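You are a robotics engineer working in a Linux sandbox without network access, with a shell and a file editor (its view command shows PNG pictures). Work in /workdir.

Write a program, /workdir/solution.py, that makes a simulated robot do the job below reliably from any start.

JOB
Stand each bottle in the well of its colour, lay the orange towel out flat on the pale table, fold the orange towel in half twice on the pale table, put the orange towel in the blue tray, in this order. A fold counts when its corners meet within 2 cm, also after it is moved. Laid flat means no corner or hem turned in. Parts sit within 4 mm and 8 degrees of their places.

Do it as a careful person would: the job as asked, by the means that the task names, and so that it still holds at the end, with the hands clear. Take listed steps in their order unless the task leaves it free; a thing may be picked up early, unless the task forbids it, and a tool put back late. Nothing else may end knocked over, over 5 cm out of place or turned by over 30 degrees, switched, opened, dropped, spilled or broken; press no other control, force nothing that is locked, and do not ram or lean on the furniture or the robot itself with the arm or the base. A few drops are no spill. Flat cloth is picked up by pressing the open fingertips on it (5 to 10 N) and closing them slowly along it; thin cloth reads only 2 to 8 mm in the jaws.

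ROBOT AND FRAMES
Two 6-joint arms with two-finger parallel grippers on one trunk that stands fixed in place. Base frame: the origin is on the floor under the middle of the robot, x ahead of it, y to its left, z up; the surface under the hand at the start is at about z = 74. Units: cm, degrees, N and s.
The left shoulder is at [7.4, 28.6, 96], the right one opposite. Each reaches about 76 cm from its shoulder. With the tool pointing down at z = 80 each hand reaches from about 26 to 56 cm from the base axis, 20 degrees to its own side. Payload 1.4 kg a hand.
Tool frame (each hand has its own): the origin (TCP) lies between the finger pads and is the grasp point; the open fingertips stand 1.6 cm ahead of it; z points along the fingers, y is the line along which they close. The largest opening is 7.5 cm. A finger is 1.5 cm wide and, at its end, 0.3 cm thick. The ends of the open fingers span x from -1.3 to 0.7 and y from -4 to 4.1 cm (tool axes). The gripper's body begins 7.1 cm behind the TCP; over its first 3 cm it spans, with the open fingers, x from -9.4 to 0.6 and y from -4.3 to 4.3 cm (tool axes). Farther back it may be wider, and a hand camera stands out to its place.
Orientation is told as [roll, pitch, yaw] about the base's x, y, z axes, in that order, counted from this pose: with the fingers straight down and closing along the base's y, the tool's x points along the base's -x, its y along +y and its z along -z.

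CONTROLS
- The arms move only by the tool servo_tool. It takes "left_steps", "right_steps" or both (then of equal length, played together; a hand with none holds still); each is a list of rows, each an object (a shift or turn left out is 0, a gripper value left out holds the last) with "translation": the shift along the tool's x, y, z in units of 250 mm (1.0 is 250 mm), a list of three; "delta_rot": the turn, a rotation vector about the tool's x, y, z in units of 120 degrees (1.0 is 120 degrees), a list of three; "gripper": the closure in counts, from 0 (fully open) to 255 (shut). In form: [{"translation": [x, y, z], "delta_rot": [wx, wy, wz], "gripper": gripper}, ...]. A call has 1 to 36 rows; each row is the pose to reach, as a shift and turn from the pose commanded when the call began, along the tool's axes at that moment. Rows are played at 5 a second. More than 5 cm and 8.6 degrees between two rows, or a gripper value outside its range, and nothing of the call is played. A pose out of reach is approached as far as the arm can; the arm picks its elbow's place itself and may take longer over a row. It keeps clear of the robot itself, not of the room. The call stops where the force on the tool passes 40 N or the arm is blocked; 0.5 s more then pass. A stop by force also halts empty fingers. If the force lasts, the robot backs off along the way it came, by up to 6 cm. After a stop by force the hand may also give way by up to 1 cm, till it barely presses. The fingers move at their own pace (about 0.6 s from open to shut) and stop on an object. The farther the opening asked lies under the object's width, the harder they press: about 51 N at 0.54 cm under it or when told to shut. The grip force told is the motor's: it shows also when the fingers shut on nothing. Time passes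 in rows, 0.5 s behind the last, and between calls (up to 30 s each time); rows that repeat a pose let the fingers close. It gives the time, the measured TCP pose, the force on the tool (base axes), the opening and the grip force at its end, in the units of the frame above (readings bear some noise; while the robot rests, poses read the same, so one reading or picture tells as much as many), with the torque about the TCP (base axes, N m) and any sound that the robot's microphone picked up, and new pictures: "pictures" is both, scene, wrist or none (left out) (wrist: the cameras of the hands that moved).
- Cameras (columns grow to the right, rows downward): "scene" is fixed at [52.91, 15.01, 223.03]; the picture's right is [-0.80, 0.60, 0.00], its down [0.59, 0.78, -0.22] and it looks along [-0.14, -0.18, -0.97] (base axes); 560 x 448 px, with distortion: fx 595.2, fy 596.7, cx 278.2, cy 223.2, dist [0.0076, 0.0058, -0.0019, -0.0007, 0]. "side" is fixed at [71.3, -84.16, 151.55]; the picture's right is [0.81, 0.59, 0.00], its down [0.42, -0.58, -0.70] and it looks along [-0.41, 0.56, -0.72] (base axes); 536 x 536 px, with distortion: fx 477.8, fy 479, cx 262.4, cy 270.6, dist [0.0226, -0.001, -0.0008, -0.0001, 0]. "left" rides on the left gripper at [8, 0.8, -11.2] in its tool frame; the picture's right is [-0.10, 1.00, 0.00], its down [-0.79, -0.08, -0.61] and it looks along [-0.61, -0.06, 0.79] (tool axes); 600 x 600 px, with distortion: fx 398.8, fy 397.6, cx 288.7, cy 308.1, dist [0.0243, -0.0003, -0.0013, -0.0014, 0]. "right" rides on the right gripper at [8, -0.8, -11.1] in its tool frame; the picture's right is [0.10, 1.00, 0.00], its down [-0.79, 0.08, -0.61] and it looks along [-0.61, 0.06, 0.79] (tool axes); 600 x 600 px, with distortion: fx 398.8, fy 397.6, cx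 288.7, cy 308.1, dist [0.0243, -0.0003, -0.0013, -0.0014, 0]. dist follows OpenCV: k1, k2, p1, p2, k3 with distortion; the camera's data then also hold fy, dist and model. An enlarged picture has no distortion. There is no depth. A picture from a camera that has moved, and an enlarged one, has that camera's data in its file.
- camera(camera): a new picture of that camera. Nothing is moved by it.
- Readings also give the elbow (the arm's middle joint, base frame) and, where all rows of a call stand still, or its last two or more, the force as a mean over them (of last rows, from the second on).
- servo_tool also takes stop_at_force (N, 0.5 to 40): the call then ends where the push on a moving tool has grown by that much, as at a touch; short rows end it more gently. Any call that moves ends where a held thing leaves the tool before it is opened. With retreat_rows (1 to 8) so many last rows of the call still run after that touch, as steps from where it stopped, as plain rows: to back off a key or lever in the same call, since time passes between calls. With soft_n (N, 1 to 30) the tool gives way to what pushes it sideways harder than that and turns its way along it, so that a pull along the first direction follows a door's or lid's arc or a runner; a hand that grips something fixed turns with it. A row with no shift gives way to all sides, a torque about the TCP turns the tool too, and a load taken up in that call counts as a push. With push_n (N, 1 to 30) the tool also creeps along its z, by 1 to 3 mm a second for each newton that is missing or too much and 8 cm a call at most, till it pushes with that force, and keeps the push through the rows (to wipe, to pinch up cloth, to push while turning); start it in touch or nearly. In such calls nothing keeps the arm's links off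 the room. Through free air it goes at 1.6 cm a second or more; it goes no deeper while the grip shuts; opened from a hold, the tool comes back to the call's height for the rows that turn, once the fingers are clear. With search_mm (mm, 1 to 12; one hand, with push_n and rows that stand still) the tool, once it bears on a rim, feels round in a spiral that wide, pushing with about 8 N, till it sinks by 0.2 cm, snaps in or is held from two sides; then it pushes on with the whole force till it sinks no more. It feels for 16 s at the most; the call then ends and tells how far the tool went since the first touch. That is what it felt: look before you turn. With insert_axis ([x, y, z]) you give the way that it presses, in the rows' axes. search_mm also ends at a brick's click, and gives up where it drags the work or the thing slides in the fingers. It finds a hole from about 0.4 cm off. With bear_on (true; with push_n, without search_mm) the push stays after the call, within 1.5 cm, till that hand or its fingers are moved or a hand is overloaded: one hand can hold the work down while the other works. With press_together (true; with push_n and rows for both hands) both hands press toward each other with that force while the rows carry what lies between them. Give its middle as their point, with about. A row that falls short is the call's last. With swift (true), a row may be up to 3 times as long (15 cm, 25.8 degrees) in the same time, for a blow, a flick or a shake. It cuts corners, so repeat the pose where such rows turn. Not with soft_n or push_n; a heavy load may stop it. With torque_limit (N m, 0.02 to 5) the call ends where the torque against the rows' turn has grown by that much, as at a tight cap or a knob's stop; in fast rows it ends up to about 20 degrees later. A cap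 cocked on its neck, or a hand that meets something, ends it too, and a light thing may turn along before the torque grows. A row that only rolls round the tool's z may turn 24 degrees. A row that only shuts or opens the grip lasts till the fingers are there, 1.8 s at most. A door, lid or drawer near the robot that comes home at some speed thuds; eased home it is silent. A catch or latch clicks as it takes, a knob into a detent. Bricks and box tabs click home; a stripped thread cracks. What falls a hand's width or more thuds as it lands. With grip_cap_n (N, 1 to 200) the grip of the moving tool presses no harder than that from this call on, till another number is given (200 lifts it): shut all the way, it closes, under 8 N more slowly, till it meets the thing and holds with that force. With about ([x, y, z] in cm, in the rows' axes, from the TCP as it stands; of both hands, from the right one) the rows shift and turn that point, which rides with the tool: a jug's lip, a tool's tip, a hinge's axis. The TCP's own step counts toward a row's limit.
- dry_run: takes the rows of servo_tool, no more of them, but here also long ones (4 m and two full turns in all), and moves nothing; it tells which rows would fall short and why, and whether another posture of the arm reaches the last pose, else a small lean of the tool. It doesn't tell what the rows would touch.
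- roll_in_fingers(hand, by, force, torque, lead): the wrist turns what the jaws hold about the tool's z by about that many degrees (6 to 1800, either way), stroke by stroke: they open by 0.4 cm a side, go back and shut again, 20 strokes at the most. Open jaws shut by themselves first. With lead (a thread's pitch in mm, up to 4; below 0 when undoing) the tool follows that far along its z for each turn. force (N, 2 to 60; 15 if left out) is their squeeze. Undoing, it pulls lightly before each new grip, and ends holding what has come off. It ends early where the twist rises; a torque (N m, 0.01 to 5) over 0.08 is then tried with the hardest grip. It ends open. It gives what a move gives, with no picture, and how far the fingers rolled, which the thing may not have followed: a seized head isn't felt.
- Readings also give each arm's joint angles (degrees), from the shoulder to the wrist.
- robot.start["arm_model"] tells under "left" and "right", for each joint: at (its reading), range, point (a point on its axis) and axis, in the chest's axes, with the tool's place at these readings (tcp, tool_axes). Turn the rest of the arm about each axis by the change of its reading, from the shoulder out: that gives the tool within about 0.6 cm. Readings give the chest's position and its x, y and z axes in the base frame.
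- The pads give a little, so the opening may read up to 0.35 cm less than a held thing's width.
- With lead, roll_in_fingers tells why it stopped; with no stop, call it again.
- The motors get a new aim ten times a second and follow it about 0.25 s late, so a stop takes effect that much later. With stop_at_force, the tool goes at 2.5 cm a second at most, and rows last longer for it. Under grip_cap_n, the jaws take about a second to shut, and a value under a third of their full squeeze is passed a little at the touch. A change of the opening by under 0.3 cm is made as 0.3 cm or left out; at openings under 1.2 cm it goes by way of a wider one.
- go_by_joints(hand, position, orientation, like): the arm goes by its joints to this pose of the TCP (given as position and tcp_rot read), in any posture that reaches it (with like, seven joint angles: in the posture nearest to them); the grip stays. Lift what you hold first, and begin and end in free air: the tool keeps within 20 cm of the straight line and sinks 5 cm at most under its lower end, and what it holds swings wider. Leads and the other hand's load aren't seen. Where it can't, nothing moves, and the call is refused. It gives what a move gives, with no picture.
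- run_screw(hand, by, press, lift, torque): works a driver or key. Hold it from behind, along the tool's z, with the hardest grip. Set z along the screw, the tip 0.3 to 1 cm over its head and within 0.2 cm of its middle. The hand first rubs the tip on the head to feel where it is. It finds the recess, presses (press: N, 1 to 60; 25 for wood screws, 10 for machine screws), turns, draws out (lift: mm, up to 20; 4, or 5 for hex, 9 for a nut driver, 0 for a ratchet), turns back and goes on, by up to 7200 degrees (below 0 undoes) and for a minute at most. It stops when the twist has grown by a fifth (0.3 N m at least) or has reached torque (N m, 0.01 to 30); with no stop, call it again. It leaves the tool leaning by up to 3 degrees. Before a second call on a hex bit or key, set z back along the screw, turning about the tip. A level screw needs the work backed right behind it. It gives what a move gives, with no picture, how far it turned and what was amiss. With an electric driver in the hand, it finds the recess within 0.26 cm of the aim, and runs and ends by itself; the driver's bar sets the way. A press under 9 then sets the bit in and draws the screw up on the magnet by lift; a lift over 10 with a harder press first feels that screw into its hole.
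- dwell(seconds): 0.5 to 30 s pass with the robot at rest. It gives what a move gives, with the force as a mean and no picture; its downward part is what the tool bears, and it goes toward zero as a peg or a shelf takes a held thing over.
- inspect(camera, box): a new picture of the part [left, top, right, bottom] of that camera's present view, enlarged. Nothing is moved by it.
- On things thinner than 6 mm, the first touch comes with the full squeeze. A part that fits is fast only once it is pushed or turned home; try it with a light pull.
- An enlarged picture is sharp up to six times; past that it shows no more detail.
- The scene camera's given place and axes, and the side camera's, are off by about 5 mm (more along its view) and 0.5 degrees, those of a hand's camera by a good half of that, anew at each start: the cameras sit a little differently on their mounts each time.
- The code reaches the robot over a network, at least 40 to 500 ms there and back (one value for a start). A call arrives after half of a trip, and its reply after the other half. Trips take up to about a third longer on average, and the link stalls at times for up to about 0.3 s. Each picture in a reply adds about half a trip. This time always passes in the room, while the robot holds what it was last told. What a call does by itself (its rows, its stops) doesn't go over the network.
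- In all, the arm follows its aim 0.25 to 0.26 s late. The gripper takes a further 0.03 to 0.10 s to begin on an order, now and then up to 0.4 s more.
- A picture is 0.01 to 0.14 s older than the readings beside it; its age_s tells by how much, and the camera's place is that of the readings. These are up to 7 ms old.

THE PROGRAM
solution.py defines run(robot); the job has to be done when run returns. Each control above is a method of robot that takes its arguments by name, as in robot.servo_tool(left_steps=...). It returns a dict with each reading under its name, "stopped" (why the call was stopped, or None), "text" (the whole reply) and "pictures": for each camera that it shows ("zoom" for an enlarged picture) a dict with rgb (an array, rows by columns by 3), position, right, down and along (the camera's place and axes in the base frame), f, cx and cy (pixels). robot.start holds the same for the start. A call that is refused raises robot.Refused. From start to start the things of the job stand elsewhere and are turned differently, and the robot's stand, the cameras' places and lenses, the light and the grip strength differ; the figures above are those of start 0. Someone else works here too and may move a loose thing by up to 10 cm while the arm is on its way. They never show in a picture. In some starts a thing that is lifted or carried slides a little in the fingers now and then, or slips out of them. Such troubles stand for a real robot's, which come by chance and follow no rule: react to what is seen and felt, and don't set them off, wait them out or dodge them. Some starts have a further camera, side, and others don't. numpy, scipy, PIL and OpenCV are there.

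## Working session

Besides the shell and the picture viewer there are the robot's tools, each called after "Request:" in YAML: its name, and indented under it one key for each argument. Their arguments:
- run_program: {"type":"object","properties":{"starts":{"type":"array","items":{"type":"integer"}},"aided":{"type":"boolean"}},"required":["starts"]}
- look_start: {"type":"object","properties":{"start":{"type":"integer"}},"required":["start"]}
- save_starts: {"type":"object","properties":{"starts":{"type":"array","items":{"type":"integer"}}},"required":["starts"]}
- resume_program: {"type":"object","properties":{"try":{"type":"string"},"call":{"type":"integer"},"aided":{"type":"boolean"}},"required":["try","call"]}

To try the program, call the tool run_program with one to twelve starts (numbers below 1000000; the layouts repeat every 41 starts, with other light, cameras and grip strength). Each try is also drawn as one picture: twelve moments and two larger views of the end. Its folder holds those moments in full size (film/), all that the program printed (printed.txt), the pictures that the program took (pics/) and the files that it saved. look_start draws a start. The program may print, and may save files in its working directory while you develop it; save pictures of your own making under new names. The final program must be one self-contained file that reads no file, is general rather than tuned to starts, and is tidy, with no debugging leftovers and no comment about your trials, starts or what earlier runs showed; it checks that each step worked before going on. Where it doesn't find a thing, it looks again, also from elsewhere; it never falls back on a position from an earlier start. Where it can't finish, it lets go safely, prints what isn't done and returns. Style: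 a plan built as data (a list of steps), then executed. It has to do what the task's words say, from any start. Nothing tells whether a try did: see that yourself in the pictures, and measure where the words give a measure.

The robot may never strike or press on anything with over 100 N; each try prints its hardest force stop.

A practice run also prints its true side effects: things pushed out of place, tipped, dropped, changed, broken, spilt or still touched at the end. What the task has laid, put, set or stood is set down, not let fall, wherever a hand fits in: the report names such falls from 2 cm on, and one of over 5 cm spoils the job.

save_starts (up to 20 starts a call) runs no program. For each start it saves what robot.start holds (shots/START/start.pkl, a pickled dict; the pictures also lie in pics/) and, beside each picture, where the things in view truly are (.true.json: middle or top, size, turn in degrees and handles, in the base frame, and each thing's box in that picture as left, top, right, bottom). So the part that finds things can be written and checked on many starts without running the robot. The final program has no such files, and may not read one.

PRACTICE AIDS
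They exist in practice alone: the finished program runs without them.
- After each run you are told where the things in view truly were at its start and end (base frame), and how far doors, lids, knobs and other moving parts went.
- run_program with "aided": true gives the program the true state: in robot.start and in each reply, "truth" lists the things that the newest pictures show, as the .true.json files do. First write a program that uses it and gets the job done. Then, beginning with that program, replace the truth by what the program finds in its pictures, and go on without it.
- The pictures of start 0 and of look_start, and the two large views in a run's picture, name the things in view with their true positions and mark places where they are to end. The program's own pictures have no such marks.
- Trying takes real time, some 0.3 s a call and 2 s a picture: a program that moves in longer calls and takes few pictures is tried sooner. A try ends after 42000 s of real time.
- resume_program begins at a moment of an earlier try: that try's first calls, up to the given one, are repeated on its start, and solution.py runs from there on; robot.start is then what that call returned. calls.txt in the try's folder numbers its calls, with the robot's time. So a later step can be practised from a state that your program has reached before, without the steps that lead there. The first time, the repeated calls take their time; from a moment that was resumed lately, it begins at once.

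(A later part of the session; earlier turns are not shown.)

```bash
cd /workdir && cat src/p2_reach.py src/p6_towel_see.py src/dbg.py
```

```text
# ---------------------------------------------------------------- reaching past things

# berth is the further room that a hand's bulk leaves, as its shape is known less well than the fingers'.
Box = namedtuple("Box", "pose half rounding berth", defaults=[0.0])


def ball(centre, radius):
    return Box(Pose(centre, np.eye(3)), np.zeros(3), radius)


def box_distance(box, points):
    over = np.abs(local(box.pose, points)) - box.half
    return norm(np.maximum(over, 0)) + np.minimum(over.max(-1), 0) - box.rounding


# The plate that bears the arms, the mast between them, and the unseen corner behind the left one.
OWN_BODY = [Box(frame([0, 0, 82.5], 0), np.array([16.7, 60, 3.7]), 0),
            Box(frame([-6, 0, 125], 0), np.array([4, 3, 40]), 2),
            Box(frame([-20, 46, 120], 0), np.array([20, 6, 30]), 0)]
ARM_RADIUS = 4.6
# Distance from the fingertip, and the finger's breadth and thickness there.
FINGER_SHAPE = [(0.15, 1.5, 0.3), (1, 1.9, 0.45), (2, 2.4, 0.7), (3, 3.5, 1), (4, 4.8, 1.4),
                (5.5, 7, 2.2)]
# Balls (x, y, z, radius) for the gripper's body, its motor, the wrist and the camera.
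HAND_BULK = ([(x, y, -7.4, 1.5) for x in (-0.8, -4.4, -8) for y in (-3.1, 0, 3.1)]
             + [(-4.4, 0, -11.5, 3.3), (*WRIST, 3.5), (4, 0, -11.5, 1.5), (8.9, 0, -12.3, 2.3)])
# A few large balls for the room that the hands leave each other.
HAND_ROOM = [(0, 0, -1, 3.5), (-4.8, 0, -7.5, 8.3), (*WRIST, 4), (8.9, 0, -12.3, 4.2)]


def hand_balls(opening=None):
    """Balls that stand for a hand; without an opening, for shut fingers and only coarsely."""
    if opening is None:
        return [(0, 0, 0.6, 1), (-1, 0, -3, 2.2)] + HAND_BULK
    return [(0.7 - thick / 2 - share * (broad - thick), side * (opening + thick) / 2,
             FINGERTIP[2] - back, thick / 2) for back, broad, thick in FINGER_SHAPE
            for share in (0, 0.5, 1) for side in (-1, 1)] + HAND_BULK


def arm_balls(hand, poses, balls):
    """Centres and radii of a hand's balls in these poses, and of seven more for the forearm."""
    balls = np.array(balls, float)
    elbow, end, motor, _ = skeleton(hand, inverse(hand, poses))
    centres = poses.p[..., None, :] + balls[:, :3] @ np.swapaxes(poses.R, -1, -2)
    return (np.concatenate([centres, motor[..., None, :], np.linspace(end, elbow, 6, axis=-2)], -2),
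            np.r_[balls[:, 3], [3.8] * 7])


def clearance(hand, poses, obstacles, opening=None, other=None):
    """For each pose, the least gap to the table, the obstacles, the robot and the other hand."""
    centres, radii = arm_balls(hand, poses, hand_balls(opening))
    bulk = np.arange(len(radii), 0, -1) <= 7 + len(HAND_BULK)
    gaps = [box_distance(box, centres) - radii - box.berth * bulk for box in OWN_BODY + obstacles]
    gaps.append((centres[..., 2] - TABLE_Z - radii)[..., bulk])
    near = centres[..., :-7, :] - shoulder(hand)
    for link in (centres[..., -1:, :] - shoulder(hand), -10 * UP):
        share = np.clip((near * link).sum(-1) / (link * link).sum(-1), 0, 1)
        gaps.append(norm(near - share[..., None] * link) - ARM_RADIUS - radii[:-7])
    if other is not None:
        centres, radii = arm_balls(hand, poses, HAND_ROOM)
        others, sizes = arm_balls(opposite(hand), other, HAND_ROOM)
        gaps.append((norm(centres[..., None, :] - others) - sizes).min(-1) - radii)
    return np.min([gap.min(-1) for gap in gaps], axis=0)


def opposite(hand):
    return "right" if hand == "left" else "left"


def tightness(gap):
    return np.where(gap > 0.15, 5 * np.clip(1 - gap / 2.5, 0, 1) ** 2, np.inf)


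def awkwardness(rig, hand, poses, obstacles, opening=None, other=None):
    """A cost for each pose that rises near obstacles and the joints' ends, to infinity."""
    slack = rig.arms[hand].slack(poses) - 2 * rig.declined
    if rig.declined:
        obstacles = obstacles + [OWN_BODY[0]._replace(rounding=1.5 + 0.7 * rig.declined)]
    cost = np.where(slack > 1.5, 4 * np.clip(1 - slack / 14, 0, 1) ** 2, np.inf)
    fit = np.isfinite(cost)
    if fit.any():
        cost[fit] += tightness(clearance(hand, chosen(poses, fit), obstacles, opening, other))
    return cost


def swing(hand, a, b, count):
    """Waypoints from pose a to pose b, with all joints turning evenly."""
    return [forward(hand, q)
            for q in np.linspace(inverse(hand, a), inverse(hand, b), count + 1)[1:]]


def route(rig, hand, goal, obstacles):
    """Six waypoints that take a raised hand to a raised goal, clear of the obstacles."""
    arm = rig.arms[hand]
    straight = arm.between(arm.aim, goal, np.arange(1, 7) / 6)
    ends = inverse(hand, stacked([arm.aim, goal]))
    ways = [swing(hand, arm.aim, goal, 6), [chosen(straight, k) for k in range(6)]]
    for facing in (-20 * HANDS[hand], ends[:, 0].mean()):
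        ahead = forward(hand, [facing, 12, 96, 62, 0, ends[:, 5].mean()])
        ways.append(swing(hand, arm.aim, ahead, 3) + swing(hand, ahead, goal, 3))

    def risk(way):
        poses = stacked([pose for a, b in zip([arm.aim] + way, way) for pose in swing(hand, a, b, 2)])
        room = np.minimum(clearance(hand, poses, obstacles, arm.opening),
                          3 + poses.p[:, 2] - min(arm.aim.p[2], goal.p[2], TRAVEL_Z + 3))
        return round(np.sum(np.maximum(1.5 - room, 0) ** 3))

    return min(ways, key=risk)


def approach(rig, goals, obstacles, **options):
    """Take raised hands to raised goals: together, or else one after the other, or else back again."""
    def ways(hands):
        return {hand: route(rig, hand, goals[hand], obstacles) for hand in hands}

    def astray(hand):
        return norm(rig.arms[hand].pose.p - goals[hand].p) > 2

    starts = {hand: rig.arms[hand].aim for hand in goals}
    stopped = rig.move(ways(goals), **options)
    if stopped == OUT_OF_REACH:
        for hand in (*goals, *goals):
            stopped = rig.move(ways([hand]), **options)
    for hand in filter(astray, goals):
        stopped = stopped or rig.move({hand: [goals[hand]]}, **options)
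    if stopped or any(map(astray, goals)):
        for hand, start in starts.items():
            rig.move({hand: route(rig, hand, start, obstacles)})
        raise Trouble(stopped or "the arms are in each other's way")


def descend(rig, hand, goal, tolerance):
    """Ease a hand straight down to its goal."""
    above = rig.arms[hand].pose.p[2] - goal.p[2]
    if above > 2:
        rig.go(hand, *(shifted(goal, z * UP) for z in (0.6 * above, 1.2, 0)))
    rig.settle(hand, goal, tolerance)


def raise_hands(rig, obstacles, hands=tuple(HANDS)):
    """Draw low hands up to the height at which they pass over everything."""
    ways = {}
    for hand in hands:
        arm = rig.arms[hand]
        rise = TRAVEL_Z - placed(arm.aim, FINGERTIP)[2]
        if rise > 1:
            shift = at_height(combinations((-6, -3, 0, 3, 6), (-6, -3, 0, 3, 6)).T, rise)
            turns = np.tile(arm.aim.R, (len(shift), 1, 1))
            cost = norm(shift[:, :2]) + sum(np.minimum(awkwardness(
                rig, hand, Pose(arm.aim.p + share * shift, turns), obstacles, arm.opening), 30)
                for share in (0.3, 0.6, 1))
            ways[hand] = [shifted(arm.aim, shift[cost.argmin()])]
    if ways and rig.move(ways):
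        for hand, way in ways.items():
            rig.move({hand: way})


# Joint angles that hold an arm over the robot's own plate, or folded back behind it.
RESTING = {
    "left": [(-60, -3, 103, 70, 0, 0), (-85, -3, 103, 70, 0, 0), (-6, -55, 135, -60, 0, 0)],
    "right": [(-50, -3, 103, 70, 0, 0), (-90, -3, 103, 70, 0, 0), (-115, -3, 103, 70, 0, 0)],
}


def make_way(rig, hand, obstacles):
    """Rest a raised hand on its own side, unless it is there already."""
    if HANDS[hand] * rig.arms[hand].pose.p[1] < 25:
        rest = max(RESTING[hand], key=lambda q: -abs(q[0] - 40 * HANDS[hand]))
        approach(rig, {hand: forward(hand, rest)}, obstacles)


def hidden_by(hand, pose, eye, points):
    """Which points an arm in this pose hides from the eye."""
    centres, radii = arm_balls(hand, pose, hand_balls())
    centres = np.vstack([centres, np.linspace(centres[-1], shoulder(hand), 6)]) - eye
    widths = np.arcsin(np.minimum((np.r_[radii, [ARM_RADIUS] * 6] + 1.5) / norm(centres), 1))
    return (unit(points - eye) @ unit(centres).T > np.cos(widths)).any(-1)


def behind_arms(rig, points):
    return np.any([hidden_by(hand, arm.pose, rig.scene.pose.p, points)
                   for hand, arm in rig.arms.items()], axis=0)


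def clear_view(rig, points, obstacles, hands=tuple(HANDS)):
    """Rest those arms that hide any of these points from the scene camera; they must be raised."""
    ways = {}
    for hand in hands:
        now = inverse(hand, rig.arms[hand].aim)
        best = min([now] + RESTING[hand], key=lambda q: 1e-4 * np.abs(now - q).max()
                   + hidden_by(hand, forward(hand, q), rig.scene.pose.p, points).mean())
        if best is not now:
            ways[hand] = route(rig, hand, forward(hand, best), obstacles)
    if ways:
        rig.travel(ways)


# ---------------------------------------------------------------- seeing the towel

TOWEL_LENGTH, TOWEL_WIDTH, LAYER = 44.8, 29.8, 0.6
# Points of the outline, anticlockwise and a quarter of a cm apart, and which of them are truly
# the towel's edge rather than that of the picture or of an arm.
Outline = namedtuple("Outline", "points sure")
# inward halves the corner; flaw is near 0 where it is square and sharp, with straight sides.
Corner = namedtuple("Corner", "point inward angle flaw")
# Corners and sides run anticlockwise from the near left; ragged is the outline's distance from them.
Sheet = namedtuple("Sheet", "pose corners sides ragged")


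def find_towel(view, hidden, height=LAYER):
    """The towel's outline in a view; hidden tells which points of the table cannot be seen."""
    orange = coloured(view, "orange")
    parts = patches(morph(mask_from_above(view, orange, TABLE), cv2.MORPH_OPEN, 3), 900)
    if not parts:
        raise Trouble("the orange towel is not in sight")
    extent = TABLE.point(np.argwhere(parts[0]))
    grid = Grid(extent.min(0) - 5, extent.max(0) + 5, 0.08)
    mask = morph(mask_from_above(view, orange, grid, TABLE_Z + 0.7 * height), cv2.MORPH_OPEN, 2)
    points = traced(mask, grid)
    beside = points + 0.7 * unit(np.cross(np.roll(points, -2, 0) - np.roll(points, 2, 0), UP))
    on_wood = minimum_filter1d(sample(wooden(view), view.pixel(beside)), 7, mode="wrap") > 0.9
    return Outline(points, view.shows(points, 4) & (on_wood | ~hidden(points)))


def traced(mask, grid):
    contours = cv2.findContours(mask.astype(np.uint8), cv2.RETR_EXTERNAL, cv2.CHAIN_APPROX_NONE)[0]
    if not contours:
        raise Trouble("the orange towel cannot be made out")
    points = smoothed(grid.point(max(contours, key=cv2.contourArea)[:, 0, ::-1]), 2)
    along = np.r_[0, np.cumsum(norm(np.diff(points, axis=0)))]
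    return np.stack([np.interp(np.arange(0, along[-1], 0.25), along, v) for v in points.T], -1)


def sharp_edges(shade, step):
    """How much more a picture changes across a short line than it does round about."""
    offsets, rises = at_height(step * (np.indices((31, 31)).T - 15), 0), []
    for facing in range(0, 180, 12):
        across, along, _ = (offsets @ turn("z", facing)).T
        kernels = (across * np.exp(-(across / width) ** 2 - (along / 0.7) ** 2) for width in (0.13, 0.45))
        fine, broad = (cv2.filter2D(shade, -1, kernel / np.sum(kernel * across)) for kernel in kernels)
        rises.append(np.minimum(abs(fine), (fine - broad) * np.sign(fine)))
    return np.max(rises, axis=0)


def find_top(view, outline, height):
    """The outline of the towel's top layer, whose edges shade the layers under it."""
    grid, z = Grid(outline.points.min(0) - 2, outline.points.max(0) + 2, 0.08), TABLE_Z + height
    cloth = mask_from_above(view, coloured(view, "orange"), grid, z)
    green = view.from_above(view.rgb[..., 1].astype(np.float32), grid, z)
    edges = sharp_edges(np.log(green + 10), grid.step)
    plain = morph(cloth & (edges < 2.4 * np.median(edges[cloth])), cv2.MORPH_ERODE, 3)
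    points = traced(morph((patches(plain) or [plain])[0], cv2.MORPH_DILATE, 6) & cloth, grid)
    return Outline(points, view.shows(points, 4))


def smoothed(loop, sigma):
    return gaussian_filter1d(loop, sigma, axis=0, mode="wrap")


def area_within(points):
    return np.cross(points, np.roll(points, -1, 0))[:, 2].sum() / 2


def find_corners(outline):
    """All places where the outline juts out."""
    loop = smoothed(outline.points, 1.2)
    near, middle, far = (np.array([np.roll(loop, -k, 0), np.roll(loop, k, 0)]) for k in (4, 10, 16))
    sides = unit(far - near)
    angle = (bearing(sides[1]) - bearing(sides[0])) % 360
    bent = norm(np.cross(middle - near, sides)).sum(0)
    blunt = norm(np.cross(outline.points - near, sides)).sum(0)
    flaw = ((angle - 88) / 15) ** 2 + (bent / 0.2) ** 2 + (np.maximum(blunt - 0.25, 0) / 0.3) ** 2
    jut = (bearing(middle[1] - loop) - bearing(middle[0] - loop)) % 360
    peaks = ((jut == minimum_filter1d(jut, 21, mode="wrap")) & (jut < 155)
             & minimum_filter1d(outline.sure, 17, mode="wrap"))
    inward = unit(np.cross(UP, middle[0] - middle[1]))
    return [Corner(outline.points[k], inward[k], angle[k], flaw[k]) for k in np.flatnonzero(peaks)]


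def sight_lowest(view):
    """The line of sight to the lowest point of the hanging towel, if that is in view."""
    mask = morph(coloured(view, "orange"), cv2.MORPH_OPEN, 3)
    for part in patches(mask, 1500):
        rays = unit(view.ray(np.argwhere(part)[:, ::-1]))
        if rays[:, 2].max() > 0.4:
            dbg_lowest(view, mask, unit(rays[rays[:, 2] < rays[:, 2].min() + 0.015].mean(0)))  #dbg
            return view.pose.p, unit(rays[rays[:, 2] < rays[:, 2].min() + 0.015].mean(0))
    return None


def crossing(sights, guess):
    """The point nearest to lines of sight, and by how much they miss it; guess settles what they leave open."""
    def misses(point):
        return np.array([np.cross(point - eye, ray) for eye, ray in sights])

    point = least_squares(lambda point: np.append(misses(point), 0.06 * (point - guess)[:2]), guess).x
    return point, norm(misses(point)).max()


def edge_between(left, right):
    """A frame in the middle of an edge, with its y toward the left end."""
    return frame(at_height((left + right) / 2, TABLE_Z), bearing(left - right) - 90)


def fit_sheet(outline):
    """The four-sided figure that is nearest to an outline."""
    facing = (cv2.minAreaRect(outline.points[:, :2].astype(np.float32))[2] + 45) % 90 - 45
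    corners = outline.points[(outline.points @ heading(facing + 135 + 90 * np.arange(4)).T).argmax(0)]
    sides = np.roll(corners, -1, 0) - corners
    inside = np.cross(unit(sides), outline.points[:, None] - corners)[..., 2].min(1)
    facing = bearing(sides[1] - sides[3] + np.cross(UP, sides[0] - sides[2]))
    return Sheet(frame(corners.mean(0), facing), corners, norm(sides), abs(inside).max())


def find_far_edge(outline, near, width):
    """The frame of the edge that stays on the table while the one at near is lifted."""
    points = outline.points[outline.sure]
    points = points[local(near, points)[:, 0] > 12]
    if len(points) < 40:
        raise Trouble("the towel's far edge is not in sight")
    guess = Pose(placed(near, [np.percentile(local(near, points)[:, 0], 85), 0, 0]), near.R)
    points = points[local(guess, points)[:, 0] > -9]
    spread = np.array([5, 2, 0, 0, 0, 8])

    def misses(values):
        seen = local(moved(guess, values * spread), points)
        return np.r_[np.maximum(seen[:, 0], abs(seen[:, 1]) - width / 2) / 0.3, values]

    return moved(guess, spread * least_squares(misses, np.zeros(6), loss="soft_l1").x)


def corner_reach(points, pose, radius=1.0):
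    """How far points reach outward along both axes of a frame, at its far and its near corners."""
    seen = local(pose, points)[:, :2] * np.array([[1, 1], [1, -1], [-1, 1], [-1, -1]])[:, None]
    return np.array([q[norm(q - q[q.sum(1).argmax()]) < radius].max(0) for q in seen])

# ---- development only
import pickle, traceback, sys, time
np.set_printoptions(precision=2, suppress=True, linewidth=220)
_LOG = open('log.txt', 'w', buffering=1)
_S = dict(n=0, t=0, truth={}, views=0, last=None)
def _f(x): return round(float(x), 2) if isinstance(x, (float, np.floating)) else x
def dbg(*a): print('[%d %.0fs]' % (_S['n'], _S['t']), *map(_f, a), file=_LOG)
def dbg_move(rig, hand, goal, reply, options):
    arm = rig.arms[hand]
    dbg('   mv', hand[0], 'tip', arm.tip, 'err', arm.read.p - goal.p, norm(turn_vector(goal.R.T @ arm.read.R)), 'F', arm.force, 'w', arm.opening, options or '', reply['stopped'] or '',
        [l for l in reply['text'].split('\n') if not l.startswith(('left_', 'right_', 'chest', 'time', 'left joints', 'right joints', 'stopped in'))] or '')
def dbg_view(rig, view, name):
    _S['views'] += 1
    view.id = _S['n']
    with open('views.pkl', 'ab') as f:
        pickle.dump(dict(n=_S['n'], name=name, jpg=cv2.imencode('.jpg', view.rgb, [1, 97, cv2.IMWRITE_JPEG_SAMPLING_FACTOR, cv2.IMWRITE_JPEG_SAMPLING_FACTOR_444])[1], K=view.K, pose=tuple(view.pose), balance=view.balance, truth=dict(_S['truth']),
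                         tools={h: tuple(a.pose) for h, a in rig.arms.items()}, openings={h: a.opening for h, a in rig.arms.items()}), f)
def dbg_img(name, rgb): cv2.imwrite('d%03d_%s.jpg' % (_S['n'], name), np.ascontiguousarray(rgb[..., ::-1]))
def truth(name): return _S['truth'].get(name)
def _take_truth(reply):
    for t in reply.get('truth') or []: _S['truth'][t['name']] = t
_call = Rig.call
def _logged(self, control, **k):
    _S['n'] += 1
    reply = _call(self, control, **k)
    _S['t'] = reply.get('time', _S['t']); _S['last'] = reply
    _take_truth(reply)
    return reply
Rig.call = _logged
def save_cal(rig):
    pickle.dump(dict(errors={h: a.errors for h, a in rig.arms.items()}, scene=tuple(rig.scene.pose), balance=rig.balance), open('cal.pkl', 'wb'))
def dbg_bottle(view, mask, pose, room):
    im = view.rgb.copy(); im[morph(mask, cv2.MORPH_GRADIENT, 1) & mask] = (0, 255, 255)
    cv2.polylines(im, [cv2.convexHull(np.round(view.pixel(placed(pose, BOTTLE))).astype(np.int32))], True, (255, 0, 255), 1)
    for w in WELLS: cv2.polylines(im, [np.round(np.clip(view.pixel(placed(room.holder.pose, w + circle(2.125))), -9000, 9000)).astype(np.int32)], True, (0, 0, 0), 1)
    dbg_img('b', im)

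def _true_towel():
    t = truth('orange towel')
    if not t: return ''
    c = np.array(t['own_corners'])
    return ('TRUE', c.ravel(), 'top', t['top_z'], 'open', t['lies_open'], 'gaps03,12,01,23', np.array([norm((c[a] - c[b])[:2]) for a, b in ((0, 3), (1, 2), (0, 1), (2, 3))]))
def dbg_towel(room):
    s = fit_sheet(room.towel)
    dbg('TOWEL area', area_within(room.towel.points), 'at', s.pose.p[:2], bearing(s.pose.R[:, 0]), 'sides', s.sides, 'ragged', s.ragged, 'flaws', [round(c.flaw, 1).item() for c in find_corners(room.towel)])
    dbg('     ', *_true_towel())
    if room.top is not None:
        H = fit_sheet(room.towel).pose; dbg('TOP', area_within(room.top.points) / area_within(room.towel.points), *(corner_reach(room.towel.points, H, 2.6) - corner_reach(room.top.points, H)), room.layers, room.gap)
PICS = False
def dbg_side(rig, r=24):
    if not PICS or _S.get('side') is False: return
    try:
        if 'side' not in _S: _S['side'] = rig.call('camera', camera='side')['pictures']['side']
        p = np.mean([rig.arms[h].tip for h in holding(rig) or HANDS], axis=0); p[2] = (p[2] + 74) / 2
        v = View.of(_S['side']); px = v.pixel(p + circle(r)); c = px.mean(0); s = max(np.ptp(px, axis=0).max() / 2, 45)
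        c = np.clip(c, s, np.array(v.rgb.shape[1::-1]) - s)
        dbg_img('side', rig.call('inspect', camera='side', box=[int(c[0] - s), int(c[1] - s), int(c[0] + s), int(c[1] + s)])['pictures']['zoom']['rgb'])
        dbg('     ', *_true_towel())
    except Trouble: _S['side'] = False
def dbg_hold(rig, side=False):
    if not PICS: return
    for h in holding(rig): rig.hand_view(h)
    if side: dbg_side(rig, 18)
    else: dbg('     ', *_true_towel())
CAP = 900
class Capped(BaseException): pass
def dbg_cap(more=0):
    if _S['t'] > CAP + more: raise Capped
_run, _calibrate = run, calibrate
def calibrate(rig, room): _calibrate(rig, room); save_cal(rig)
def run(robot):
    _take_truth(robot.start)
    try: _run(robot)
    except Capped: print('capped')
def dbg_lowest(view, mask, ray):
    im = view.rgb.copy(); im[morph(mask, cv2.MORPH_GRADIENT, 1) & mask] = (0, 255, 255)
    cv2.circle(im, tuple(int(v) for v in view.pixel(view.pose.p + 20 * ray)), 9, (255, 0, 255), 2)
    dbg_img('low', im[::-1, ::-1])
```

```bash
cd /workdir && cat src/p4_see.py
```

```text
# ---------------------------------------------------------------- seeing rigid things

COLOURS = ("red", "purple", "yellow", "blue", "green")
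# Hue, its tolerance and the least saturation, on logarithmic colour ratios.
HUES = {"red": (8, 20, 0.55), "purple": (-55, 25, 0.33), "yellow": (85, 13, 0.6),
        "blue": (-138, 26, 0.25), "green": (135, 22, 0.55), "orange": (49, 19, 0.52),
        "pale blue": (-157, 14, 0.22)}
TABLE = Grid((12, -85), (88, 64), 0.25)
BENCH = Grid((13, -12), (64, 64), 0.125)
DIRECTIONS = circle(1, count=36)[:, :2].T

BOTTLE_RADIUS, BOTTLE_HEIGHT = 1.45, 8.0
BOTTLE = np.vstack([circle(1.3), circle(1.42, 0.15), circle(1.42, 5.8), circle(0.83, 7.95)])
HOLDER_SIZE, BOARD_SIZE, TRAY_SIZE = np.array([[24.4, 5.6, 2.8], [26, 19, 0.9], [33, 24, 3.5]])
BOARD_Z = TABLE_Z + BOARD_SIZE[2]
WELLS = np.outer(np.arange(-2, 3), [4.8, 0, 0])
RING_RADIUS, WELL_DEPTH = 1.91, 2.3
TRAY = np.vstack([corner + circle(2.2, z) for corner in rectangle(*TRAY_SIZE[:2] - 4.4)
                  for z in (2.0, TRAY_SIZE[2])])

# The pose of the holder's top face, and the place on it of each colour's well.
Holder = namedtuple("Holder", "pose wells")


def tint(view):
    return -np.diff(np.log(blurred(view.rgb, 0.7) * view.balance + 8), axis=-1) - [0.04, 0.08]


def coloured(view, colour, strength=1.0):
    hue, tolerance, least = HUES[colour]
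    # Where strong light overexposes the towel, it pales and turns yellowish.
    tints, glare = tint(view), (view.rgb[..., 0] > 248) & (colour == "orange")
    return ((abs(wrapped(bearing(tints) - hue - 10 * glare)) < tolerance)
            & (norm(tints) > strength * least - 0.15 * glare))


def mask_from_above(view, mask, grid, z=TABLE_Z):
    return view.from_above(mask.astype(np.float32), grid, z) > 0.5


def broad_patches(view, colour):
    """Where a scene view shows more of a colour than a bottle has, with a margin."""
    broad = morph(mask_from_above(view, coloured(view, colour), TABLE), cv2.MORPH_ERODE, 9)
    return sample(morph(broad, cv2.MORPH_DILATE, 18), TABLE.pixel(view.table_points())) > 0.5


def wooden(view):
    tints = tint(view)
    return ((abs(bearing(tints) - 65) < 25) & (abs(norm(tints) - 0.33) < 0.2)
            & (view.rgb[..., 1] * view.balance[1] > 55) & ~coloured(view, "orange"))


def moved(pose, change):
    """A pose that is shifted along the base's axes and turned about its own."""
    return Pose(pose.p + change[:3], pose.R @ turn_by(change[3:]))


def fit_outline(view, mask, shape, guess, spread, hidden=None):
    """The misfit and the pose at which a convex shape has the outline of the mask.

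    spread tells how far each of the pose's six values may be from the guess.
    """
    outline = cv2.convexHull(np.argwhere(mask)[:, ::-1])[:, 0]
    seen = outline @ DIRECTIONS
    unseen = view.rgb.max(-1) == 0 if hidden is None else hidden | (view.rgb.max(-1) == 0)
    unseen[[0, -1]] = unseen[:, [0, -1]] = True
    cut_off = sample(morph(unseen, cv2.MORPH_DILATE, 3), outline[seen.argmax(0)]) > 0
    scale = norm(guess.p - view.pose.p) / view.K[0, 0]

    def misses(values):
        points = placed(moved(guess, values * spread), shape)
        over = (view.pixel(points) @ DIRECTIONS).max(0) - seen.max(0) - 0.3
        return np.where(cut_off, np.minimum(over, 0), over)

    values = least_squares(lambda v: np.r_[misses(v) / 1.5, v], np.zeros(6), loss="soft_l1",
                           max_nfev=25).x
    return scale * np.sqrt(np.mean(misses(values) ** 2)), moved(guess, values * spread)


def ring_masks(view, grid, z):
    """For each colour, its thin traces on a grid."""
    masks = [mask_from_above(view, coloured(view, colour), grid, z) for colour in COLOURS]
    radius = round(0.45 / grid.step)
    return [mask & ~morph(morph(mask, cv2.MORPH_ERODE, radius), cv2.MORPH_DILATE, radius + 2)
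            for mask in masks]


def find_holder(view):
    top = BOARD_Z + HOLDER_SIZE[2]
    off_ring = abs(norm(Grid.around([0, 0], 2.7, BENCH.step).points(0)) - RING_RADIUS)
    kernel = (off_ring < 0.25) / np.sum(off_ring < 0.25)
    rings = np.stack([cv2.filter2D(mask.astype(np.float32), -1, kernel)
                      for mask in ring_masks(view, BENCH, top)], -1)
    best = rings.max(-1)
    middles = BENCH.point(np.c_[np.unravel_index(np.argsort(-best, None)[:400], best.shape)], top)
    rows = middles[:, None, None] + WELLS @ turn_by(-np.arange(180)[:, None] * UP)
    scores = sample(best, BENCH.pixel(rows).reshape(len(middles), -1, 2)).reshape(-1, 5).sum(-1)
    if scores.max() < 1.0:
        raise Trouble("the bottle holder is not in sight")
    row = rows.reshape(-1, 5, 3)[scores.argmax()]
    order = linear_sum_assignment(-sample(rings, BENCH.pixel(row)))[1]
    wells = {COLOURS[k]: well for k, well in zip(order, WELLS)}
    return fit_holder(view, Holder(frame(row[2], bearing(row[4] - row[0])), wells))


def fit_holder(view, holder):
    """The holder where this view shows its rings, which must be near where they are expected."""
    grid = Grid.around(holder.pose.p, 13.5, 0.06)
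    spread = np.array([0.7, 0.7, 0.25, 1.0, 2.0, 2.0])
    traces = [grid.point(np.argwhere(mask)[::3], holder.pose.p[2])
              for mask in ring_masks(view, grid, holder.pose.p[2])]
    wells = np.repeat([holder.wells[colour] for colour in COLOURS], list(map(len, traces)), axis=0)
    rays = np.vstack(traces) - view.pose.p

    def off_ring(values):
        pose = moved(holder.pose, values * spread)
        eye, slopes = local(pose, view.pose.p), rays @ pose.R
        return norm(eye - slopes * eye[2] / slopes[:, 2:] - wells) - RING_RADIUS

    values = np.zeros(6)
    for band in (1.2, 0.6, 0.35):
        near = abs(off_ring(values)) < band
        if near.sum() < 250:
            raise Trouble("the bottle holder is not where it was")
        weights = near * 40 / norm(rays)
        values = least_squares(lambda v: np.r_[weights * off_ring(v), v], values).x
    if near.sum() < 0.75 * np.sum(abs(off_ring(values)) < 0.8):
        raise Trouble("the bottle holder is not where it was")
    dbg("holder fit", near.sum(), np.sum(abs(off_ring(values)) < 0.8), off_ring(values)[near].std(), values * spread)  #dbg
    return holder._replace(pose=moved(holder.pose, values * spread))


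def fit_bottle(view, colour, holder, region, fit, barred=False):
    """The pose that fit gives for a bottle within the hull of some points.

    Its label cuts a bottle's picture in pieces, but not every piece nearby need be one of them.
    """
    mask = coloured(view, colour) & (hull_mask(view.rgb.shape, view.pixel(region)) > barred)
    well = holder.wells[colour]
    scale = view.K[0, 0] / norm(placed(holder.pose, well) - view.pose.p)
    ring = np.vstack([well + circle(2.7), well + rectangle(4, 5.6) - 2.5 * UP])
    mask &= (~hull_mask(mask.shape, view.pixel(placed(holder.pose, ring)))
             | morph(mask, cv2.MORPH_OPEN, int(np.ceil(0.33 * scale))))
    scale = view.K[0, 0] / norm(np.mean(region, axis=0) - view.pose.p)
    parts = patches(mask, 0.25 * scale ** 2)
    if not parts or parts[0].sum() < 2 * scale ** 2:
        raise Trouble(f"the {colour} bottle is not in sight")
    apart = cv2.distanceTransform((~parts[0]).astype(np.uint8), cv2.DIST_L2, 3) / scale
    parts = sorted((part for part in parts if apart[part].min() < 3.8), key=lambda part: apart[part].min())
    masks = np.cumsum(parts, axis=0) > 0
    fits = [fit(mask) for mask in masks]
    best = np.argmin([misfit - mask.sum() / masks[-1].sum() for mask, (misfit, _) in zip(masks, fits)])
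    dbg("pieces", colour, [round(float(fit[0]), 2) for fit in fits], best)  #dbg
    if fits[best][0] > 0.65:
        raise Trouble(f"the {colour} bottle cannot be made out")
    return fits[best][1]


def lying_pose(spot, facing):
    return Pose(spot + BOTTLE_RADIUS * UP - BOTTLE_HEIGHT / 2 * heading(facing),
                turn_by(np.multiply.outer(facing, UP)) @ turn("y", 90))


def stands(bottle):
    return bottle.R[2, 2] > 0.7


def refit_bottle(view, mask, guess, hidden=None):
    """Fit a resting bottle, which can only be shifted and turned on what bears it."""
    spread = np.array([3, 3, 0, 0 if stands(guess) else 30, 0, 0])
    return fit_outline(view, mask, BOTTLE, guess, spread, hidden)


def shows_seated(view, room, colour):
    """Whether a bottle's top shows over its well, if only palely where it glints."""
    top = placed(room.over_well(colour, -WELL_DEPTH), np.vstack([circle(1, 6.1), circle(0.6, 7.5)]))
    return sample(coloured(view, colour, 0.45), view.pixel(top)).mean() > 0.75


def find_bottle(room, colour, view):
    """The pose of a bottle: its origin is the middle of its bottom, and z points to its cap."""
    others = np.any([coloured(view, other) for other in COLOURS if other != colour], axis=0)

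    def fit(mask):
        pixels = np.argwhere(mask)[:, ::-1]
        foot, trace = view.point(pixels.mean(0), BOARD_Z + 3.8), view.point(pixels, TABLE_Z + BOTTLE_RADIUS)
        along = bearing(np.linalg.eigh(np.cov(trace.T))[1][:, 2])
        foot, spot = (at_height(point, room.ground(point)) for point in (foot, trace.mean(0)))
        guesses = [frame(foot, 0), lying_pose(spot, along), lying_pose(spot, along + 180)]
        pose = min((refit_bottle(view, mask, guess, others) for guess in guesses), key=itemgetter(0))[1]
        level = room.ground(placed(pose, 3 * UP)) + BOTTLE_RADIUS * (not stands(pose))
        return refit_bottle(view, mask, Pose(at_height(pose.p, level), pose.R), others)

    if shows_seated(view, room, colour):
        return room.over_well(colour, -WELL_DEPTH)
    region = placed(room.wall, rectangle(90, 100) + [0, -50.1, 2])
    pose = fit_bottle(view, colour, room.holder, region, fit, broad_patches(view, "pale blue"))
    dbg("bottle", colour, pose.p, pose.R[:, 2])  #dbg
    return pose


def find_board(view, holder):
    """The pose of the board along which the holder lies, from its four faint edges."""
    grid = Grid.around(holder.pose.p, 38, 0.2)
    bare = morph(mask_from_above(view, wooden(view), grid, BOARD_Z), cv2.MORPH_ERODE, 3)
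    shades = np.dstack([np.log(view.rgb.mean(2) + 8), 3 * tint(view)]).astype(np.float32)
    shades = blurred(view.from_above(shades, grid, BOARD_Z), 1.0)
    slopes = [bare[..., None] * np.clip(np.gradient(shades, axis=k), -0.03, 0.03) for k in (0, 1)]
    cells = np.round(BOARD_SIZE[:2] / grid.step).astype(int)
    offsets = grid.points(0) - at_height(holder.pose.p, 0)
    candidates = []
    for yaw in bearing(holder.pose.R[:, 0]) + np.arange(-36, 37, 1.5):
        R = turn("z", yaw)
        pixels = grid.pixel(holder.pose.p + offsets @ R.T)
        score = -9.0 * (norm(offsets) > 20)
        for k, window in enumerate([(cells[1], 1), (1, cells[0])]):
            across = sample(R[0, k] * slopes[0] + R[1, k] * slopes[1], pixels)
            edge = np.sqrt(norm(cv2.blur(across, window)))
            score += np.roll(edge, cells[k] // 2, k) + np.roll(edge, -cells[k] // 2, k)
        middle = holder.pose.p + R @ offsets.reshape(-1, 3)[score.argmax()]
        candidates.append((score.max(), Pose(at_height(middle, TABLE_Z), R)))
    return max(candidates, key=itemgetter(0))[1]


def find_wall(view):
    """A frame at the table's left end, where a wall stands; its y points into the wall."""
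    wood = morph(mask_from_above(view, wooden(view), TABLE), cv2.MORPH_OPEN, 3)
    top = (patches(wood) or [wood])[0]
    rows = np.arange(30, 200, 5)
    ends = TABLE.point(np.c_[rows, top.shape[1] - top[rows, ::-1].argmax(1)])
    lines = [frame(end, facing) for end in ends for facing in range(-4, 5)]

    def support(line):
        beyond = local(line, ends)[:, 1]
        return np.sum(abs(beyond) < 0.3) - 2 * np.sum(beyond > 1)

    return max(lines, key=support)


def find_tray(view, hidden):
    region = hull_mask(view.rgb.shape, view.pixel(TABLE.corners()))
    scale = view.K[0, 0] / (view.pose.p[2] - TABLE_Z)
    parts = patches(morph(coloured(view, "pale blue") & region, cv2.MORPH_OPEN, 2), 12 * scale ** 2)
    if not parts or parts[0].sum() < 80 * scale ** 2:
        raise Trouble("the blue tray is not in sight")
    # An arm or the towel may cut the tray's picture in pieces.
    middles = [np.argwhere(part).mean(0) / scale for part in parts]
    mask = np.any([part for part, at in zip(parts, middles) if norm(at - middles[0]) < 32], axis=0)
    trace = view.point(np.argwhere(mask)[:, ::-1], TABLE_Z + TRAY_SIZE[2])
    middle, _, yaw = cv2.minAreaRect(trace[:, :2].astype(np.float32))
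    misfit, pose = min((fit_outline(view, mask, TRAY, frame(at_height(middle, TABLE_Z), facing),
                                    np.array([20, 20, 0, 0, 0, 60]), hidden | coloured(view, "orange"))
                        for facing in (0, yaw, yaw + 90)), key=itemgetter(0))
    dbg("tray", misfit, pose.p, bearing(pose.R[:, 0]))  #dbg
    if misfit > 0.8:
        raise Trouble("the blue tray cannot be made out")
    # The tray is only ever turned to the right, so this range of bearings keeps its two ends apart.
    return frame(pose.p, (bearing(pose.R[:, 0]) + 125) % 180 - 125)


def slab(pose, size, rounding=0.0, berth=0.0):
    return Box(shifted(pose, size[2] / 2 * UP), size / 2 - rounding, rounding, berth)


def tray_walls(tray):
    length, width, height = TRAY_SIZE
    return [slab(shifted(tray, tray.R @ [x * length / 2, y * width / 2, 0]),
                 np.array([abs(y) * length, abs(x) * width, height]) + 0.2)
            for x, y in ((1, 0), (-1, 0), (0, 1), (0, -1))]


class Room:
    """What is known of the things of the job."""

    def __init__(self):
        self.wall = self.board = self.tray = self.tray_home = self.holder = self.held = None
        self.bottles, self.tries, self.calibrated = {}, Counter(), False
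        # Points of the towel, its outline and its top layer's, and how it was last handled.
        self.cloth, self.towel, self.top = np.zeros((0, 3)), None, None
        self.misses, self.laid, self.lead, self.layers = 0, None, "right", 1
        # The corners under a fold that is yet to be measured, the far corners' places layer by
        # layer, and the widest gap between them.
        self.under, self.stack, self.gap = None, np.zeros((1, 2, 2)), np.inf

    def in_tray(self):
        """The share of the towel's outline that lies within the tray."""
        if not (self.towel and self.tray):
            return 0.0
        return np.all(abs(local(self.tray, self.towel.points))[:, :2] < TRAY_SIZE[:2] / 2, axis=1).mean()

    def off_towel(self, points):
        return np.min(norm(points[:, None] - self.cloth), axis=1, initial=99)

    def ground(self, point):
        on_board = np.all(abs(local(self.board, point))[..., :2] < BOARD_SIZE[:2] / 2 + 0.7, -1)
        return np.where(on_board, BOARD_Z, TABLE_Z)

    def over_well(self, colour, height, facing=0):
        pose, wells = self.holder
        return Pose(placed(pose, wells[colour] + height * UP), pose.R @ turn("z", facing))

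    def seated(self, colour):
        bottle = self.bottles.get(colour)
        return bool(bottle and norm(bottle.p - self.over_well(colour, -WELL_DEPTH).p) < 0.7)

    def obstacles(self, but=()):
        berth = 1.2 * all(map(self.seated, COLOURS))
        boxes = {colour: Box(Pose(placed(bottle, 4 * UP), bottle.R), 2.8 * UP, BOTTLE_RADIUS, berth)
                 for colour, bottle in self.bottles.items()}
        if self.wall:
            boxes["wall"] = slab(shifted(self.wall, [0, 5, -10]), np.array([200, 10, 200]))
        if self.holder:
            boxes["holder"] = slab(shifted(self.holder.pose, -HOLDER_SIZE[2] * UP), HOLDER_SIZE)
        if self.board:
            boxes["board"] = slab(self.board, BOARD_SIZE)
        if self.tray:
            boxes["tray"] = slab(self.tray, TRAY_SIZE, 0.5, 0.8)
        if "tray" not in but and self.in_tray() > 0.4:
            return self.obstacles([*but, "tray"]) + tray_walls(self.tray)
        return [box for name, box in boxes.items() if name not in but]
```

```bash
cd /workdir && cat dev/p2.py | head -60; awk '/STEP put the towel in the tray/{f=1} f' runs/081_start19/log.txt | cut -c1-260 | head -70
```

```text
#!/usr/bin/env python3
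# p2.py RUNNO: quartered strip: per end (L free, R held), 2nd hem and footprint corner minus bottom hem: (out over hems, out over the end)
import sys,os,glob,pickle,numpy as np
np.set_printoptions(precision=1,suppress=True,linewidth=220,floatmode='fixed',sign=' ')
def states(d):
    last=None
    with open(d+'/views.pkl','rb') as f:
        while True:
            try: v=pickle.load(f)
            except EOFError: break
            t=v['truth'].get('orange towel')
            if t and v['name']=='scene' and t['top_z']<78.8 and t['lies_open']<0.36:
                if last is None or np.abs(np.array(t['own_corners'])-last).max()>0.35: yield v['n'],t
                last=np.array(t['own_corners'])
def report(d):
    order=None
    for n,t in states(d):
        c,q=np.array(t['own_corners']),np.array(t['corners']);D=np.linalg.norm((c[:,None]-c)[...,:2],axis=-1)
        if np.sort(D[0])[1]>5 or np.sort(D[0])[2]<22: continue
        ends=[np.argsort(D[0])[:2],np.argsort(D[0])[2:]];mid=q.mean(0)[:2];y=(c[ends[0]].mean(0)-c[ends[1]].mean(0))[:2];y/=np.linalg.norm(y);x=np.array([y[1],-y[0]])
        if (c.mean(0)[:2]-mid)@x<0: ends=ends[::-1];x,y=-x,-y
        if order is None: order=[e[np.argsort(c[e,2])] for e in ends]
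        Q=np.c_[(q[:,:2]-mid)@x,(q[:,:2]-mid)@y];out='';worst=0
        k=[np.argmax(Q@[a,b]) for a,b in((1,1),(-1,1),(1,-1),(-1,-1))]
        y=(q[k[1]]-q[k[3]])[:2];y/=np.linalg.norm(y);x=np.array([y[1],-y[0]])
        for name,e,s,kk,ks in zip('LR',order,(1,-1),(k[0],k[2]),(k[1],k[3])):
            P=np.vstack([c[e],q[kk]]);R=np.c_[(P-P[0])[:,:2]@x,s*(P-P[0])[:,:2]@y];g=np.linalg.norm(R[:,None]-R,axis=-1).max()
            out+=' %s %s %s w %.1f gap %.1f |'%(name,R[1],R[2],(q[kk]-q[ks])[:2]@x,g)
        print('  %3d'%n,'tray ' if mid[1]<-30 else 'table',out,'len %.1f %.1f %.1f'%(D[order[0][0],order[1][0]],D[order[0][1],order[1][1]],np.linalg.norm((q[k[0]]-q[k[2]])[:2])),'top %.1f'%(t['top_z']-74))
for d in sorted(sum((glob.glob(f'/workdir/runs/{r}*') for r in sys.argv[1:]),[])):
    print(os.path.basename(d));report(d)
[318 528s] STEP put the towel in the tray 1
[318 528s] take corners 2.76 {'left': (np.float64(-3.0), array([ 0.19, -0.27, -0.94])), 'right': (np.float64(-1.0), array([ 0.11,  0.26, -0.96]))}
[319 532s]    mv l tip [51.08  9.13 89.16] err [0.25 0.13 0.14] 0.59 F [-2.2  1.8 -0.6] w 7.4   ['stops so far: 1, the hardest at 47 N']
[319 532s]    mv r tip [ 49.8  -15.87  88.96] err [-0.29  0.16 -0.01] 0.35 F [-5.3 -0.7 -1. ] w 7.4   ['stops so far: 1, the hardest at 47 N']
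[320 533s]    mv l tip [51.19  9.02 80.45] err [0.36 0.02 0.36] 0.54 F [-1.7  1.2  0.7] w 7.4   ['stops so far: 1, the hardest at 47 N']
[320 533s]    mv r tip [ 49.75 -16.01  80.3 ] err [-0.34  0.03  0.26] 0.25 F [-0.3  0.4  0. ] w 7.4   ['stops so far: 1, the hardest at 47 N']
[321 533s] confirm left 2.5 102 0
[321 533s] confirm left -2.5 70 0
[322 533s] confirm right 2.5 98 0
[322 533s] confirm right -2.5 72 0
[323 535s]    mv l tip [50.7   9.   75.04] err [-0.12  0.02 -0.04] 0.54 F [-5.   2.6  3.6] w 7.4   ['stops so far: 1, the hardest at 47 N']
[323 535s]    mv r tip [ 49.88 -16.07  75.23] err [-0.21 -0.03  0.19] 0.35 F [-0.2  0.3  0.4] w 7.4   ['stops so far: 1, the hardest at 47 N']
[324 540s]    mv l tip [50.76  5.24 74.91] err [ 0.22 -0.17  0.77] 0.87 F [ 0.2  4.7 13.1] w 1.42 {'push_n': 6, 'insert_axis': [0.20082727174830145, 0.2588190451025207, 0.9448180294714708]}  ['stops so far: 1, the hardest at 47 N']
[325 545s]    mv r tip [ 50.59 -12.23  75.11] err [0.46 0.22 0.96] 1.93 F [-0.8 -3.7 13.1] w 1.33 {'push_n': 6, 'insert_axis': [0.1009667422525347, -0.2588190451025207, 0.9606343835461695]}  ['stops so far: 1, the hardest at 47 N']
[325 545s] dragged [array([ 0.65, -0.21, -1.02]), array([ 0.83,  0.25, -1.06])] [1.42, 1.33]
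[326 546s]    mv l tip [50.49  5.11 77.34] err [-0.28 -0.12 -1.08] 0.4 F [-1.1  0.9 -2. ] w 1.33   ['stops so far: 1, the hardest at 47 N']
[326 546s]    mv r tip [ 49.83 -12.45  77.52] err [-0.75 -0.21 -1.08] 0.8 F [ 1.2  0.7 -0.3] w 1.31   ['stops so far: 1, the hardest at 47 N']
[326 546s] layers [1.33, 1.31] [array([ 0.36, -0.33,  1.39]), array([0.08, 0.03, 1.35])]
[326 546s]   carry [('l', array([49.5 ,  5.47, 83.  ]), array([0., 0., 0.])), ('r', array([ 48.82, -12.74,  83.  ]), array([0., 0., 0.]))] 0.01
[326 546s]   carry [('l', array([45.5 ,  5.62, 84.  ]), array([0., 0., 0.])), ('r', array([ 44.82, -12.59,  84.  ]), array([0., 0., 0.]))] 0.05
[326 546s]   carry [('l', array([32.5 , -1.55, 84.  ]), array([0., 0., 0.])), ('r', array([ 34.57, -19.66,  84.  ]), array([0., 0., 0.]))] 0.27
[327 550s]    mv l tip [32.4  -1.59 84.07] err [-0.11 -0.01  0.07] 1.07 F [-1.3 -0.6 -0.1] w 1.31   ['stops so far: 1, the hardest at 47 N']
[327 550s]    mv r tip [ 34.4  -19.41  84.2 ] err [-0.19  0.25  0.2 ] 2.18 F [ 2.5  1.9 -0.5] w 1.31   ['stops so far: 1, the hardest at 47 N']
[327 550s]   carry [('l', array([30.02, -1.84, 80.  ]), array([0., 0., 0.])), ('r', array([ 32.09, -19.95,  80.  ]), array([0., 0., 0.]))] 0.79
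[327 550s]   carry [('l', array([28.03, -2.06, 77.2 ]), array([-2., 15., -0.])), ('r', array([ 30.1 , -20.17,  77.2 ]), array([0., 0., 0.]))] 4.49
[327 550s]   carry [('l', array([27.54, -2.12, 76.6 ]), array([-2., 15., -0.])), ('r', array([ 29.61, -20.23,  76.6 ]), array([-2., 15., -0.]))] 7.05
[328 552s]    mv l tip [27.69 -2.04 76.89] err [0.13 0.09 0.28] 1.26 F [ 1.9 -1.6  0. ] w 1.31   ['stops so far: 1, the hardest at 47 N']
[328 552s]    mv r tip [ 29.67 -19.86  76.85] err [0.04 0.36 0.24] 1.67 F [-1.3 -0.6  0.9] w 1.31   ['stops so far: 1, the hardest at 47 N']
[329 554s]    mv l tip [27.21  0.41 75.93] err [-0.    0.14 -0.02] 0.69 F [ 0.5 -1.7 -0.7] w 5.54   ['stops so far: 1, the hardest at 47 N']
[329 554s]    mv r tip [ 29.79 -22.29  76.3 ] err [-0.04  0.33  0.34] 1.21 F [ 0.  -0.5  0.8] w 5.54   ['stops so far: 1, the hardest at 47 N']
[330 556s]    mv l tip [27.19  0.52 79.97] err [-0.02  0.25  0.02] 0.6 F [ 0.3 -0.6 -1.2] w 5.53   ['stops so far: 1, the hardest at 47 N']
[330 556s]    mv r tip [ 29.65 -22.28  80.18] err [-0.17  0.34  0.22] 1.13 F [ 0.5  0.2 -0.4] w 5.54   ['stops so far: 1, the hardest at 47 N']
[331 557s]    mv l tip [27.29  0.38 87.84] err [ 0.07  0.12 -0.16] 0.53 F [-1.4  0.9 -1.3] w 5.53   ['stops so far: 1, the hardest at 47 N']
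[331 557s]    mv r tip [ 29.43 -22.24  87.97] err [-0.41  0.38 -0.03] 1.07 F [ 0.3 -0.7 -2.2] w 5.54   ['stops so far: 1, the hardest at 47 N']
[332 560s]    mv l tip [18.98  7.48 98.26] err [-0.03  0.    0.23] 0.5 F [ 0.4  0.1 -0.7] w 5.53   ['stops so far: 1, the hardest at 47 N']
[332 560s]    mv r tip [ 23.16 -50.04  98.29] err [ 0.42 -0.12  0.25] 0.11 F [ 0.9 -2.2  0.4] w 5.54   ['stops so far: 1, the hardest at 47 N']
[333 560s] tray 0.48 [ 27.63 -11.34  74.  ] 96.4
[334 560s] TOWEL area 342.34 at [ 28.37 -10.61] 6.49 sides [28.8  11.08 28.26 12.09] ragged 0.74 flaws [0.3, 0.4, 0.7, 0.3]
[334 560s]       TRUE [ 34.1 -24.8  75.2  31.6   3.8  74.9  29.6   3.   74.7  33.9 -25.   74.7] top 77.7 open 0.26 gaps03,12,01,23 [ 0.28  2.15 28.71 28.33]
[334 560s] TOP 0.87 [1.3  0.11] [0.2 0.3] [0.32 0.27] [0.35 0.16] 4 0.81
[334 560s] IN TRAY 1.0 [-15.37  -5.7    0.  ] [14.06  6.96  0.  ]
[334 560s] STEP put the tray back 1
[334 560s] tray way 0.0 0.0 0.0 0.0 gap 14.39 near 14.11 right 0.0
[334 560s] tray grip 0.63 0.0 1.0 0.0 0.0 12.0
[335 564s]    mv r tip [39.25 -9.88 89.12] err [-0.17  0.12  0.21] 0.3 F [-1.3 -1.1 -0.3] w 5.04   ['stops so far: 1, the hardest at 47 N']
[336 565s]    mv r tip [39.3  -9.65 80.85] err [-0.11  0.34  0.13] 0.37 F [ 0.8 -0.3  1.8] w 5.04   ['stops so far: 1, the hardest at 47 N']
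[337 565s] tray 0.52 [ 27.64 -11.32  74.  ] 96.77
[338 568s]    mv r tip [39.28 -9.72 75.81] err [-0.14  0.27  0.09] 0.35 F [0.5 0.2 1.1] w 5.04 {'stop_at_force': 15}  ['stops so far: 1, the hardest at 47 N']
[339 570s]    mv r tip [39.35 -9.78 75.73] err [-0.09  0.2   0.01] 0.33 F [ 0.5 -0.9  0.8] w 0.29   ['stops so far: 1, the hardest at 47 N']
[339 570s] tray held 0.29 [-0.05  0.23  0.03]
[340 573s]    mv r tip [ 47.73 -29.53  75.82] err [-0.4   0.29 -0.08] 1.78 F [-5.   0.8 -0.8] w 0.29   ['stops so far: 1, the hardest at 47 N']
[341 574s]    mv r tip [ 47.91 -29.72  75.89] err [-0.25  0.1  -0.01] 0.79 F [-0.8  0.7  0.2] w 3.38   ['stops so far: 1, the hardest at 47 N']
[342 575s]    mv r tip [ 48.25 -29.57  79.82] err [ 0.08  0.25 -0.08] 0.63 F [-1.8 -0.7 -0.7] w 3.38   ['stops so far: 1, the hardest at 47 N']
[343 576s]    mv r tip [ 48.01 -29.75  87.76] err [-0.18  0.07 -0.23] 0.67 F [ 1.5 -0.1 -1.3] w 3.38   ['stops so far: 1, the hardest at 47 N']
[344 579s]    mv r tip [ 22.63 -50.12  98.13] err [-0.09 -0.18  0.1 ] 0.19 F [ 0.9 -0.1  0.8] w 3.38   ['stops so far: 1, the hardest at 47 N']
[345 579s] tray 0.06 [ 43.9  -40.76  74.  ] 161.72
[346 579s] TOWEL area 349.6 at [ 43.72 -39.77] -19.09 sides [12.22 28.83 11.12 28.49] ragged 0.74 flaws [0.3, 0.5, 0.5, 0.7]
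[346 579s]       TRUE [ 57.5 -39.9  75.2  30.5 -29.9  74.9  30.3 -32.1  74.7  57.6 -40.1  74.7] top 77.7 open 0.27 gaps03,12,01,23 [ 0.22  2.21 28.79 28.45]
[346 579s] TOP 0.85 [0.8  0.45] [0.36 0.38] [0.11 1.29] [0.26 0.35] 4 0.81
[346 579s] tray moved None [-0.81  0.43  0.  ] -1.58
```

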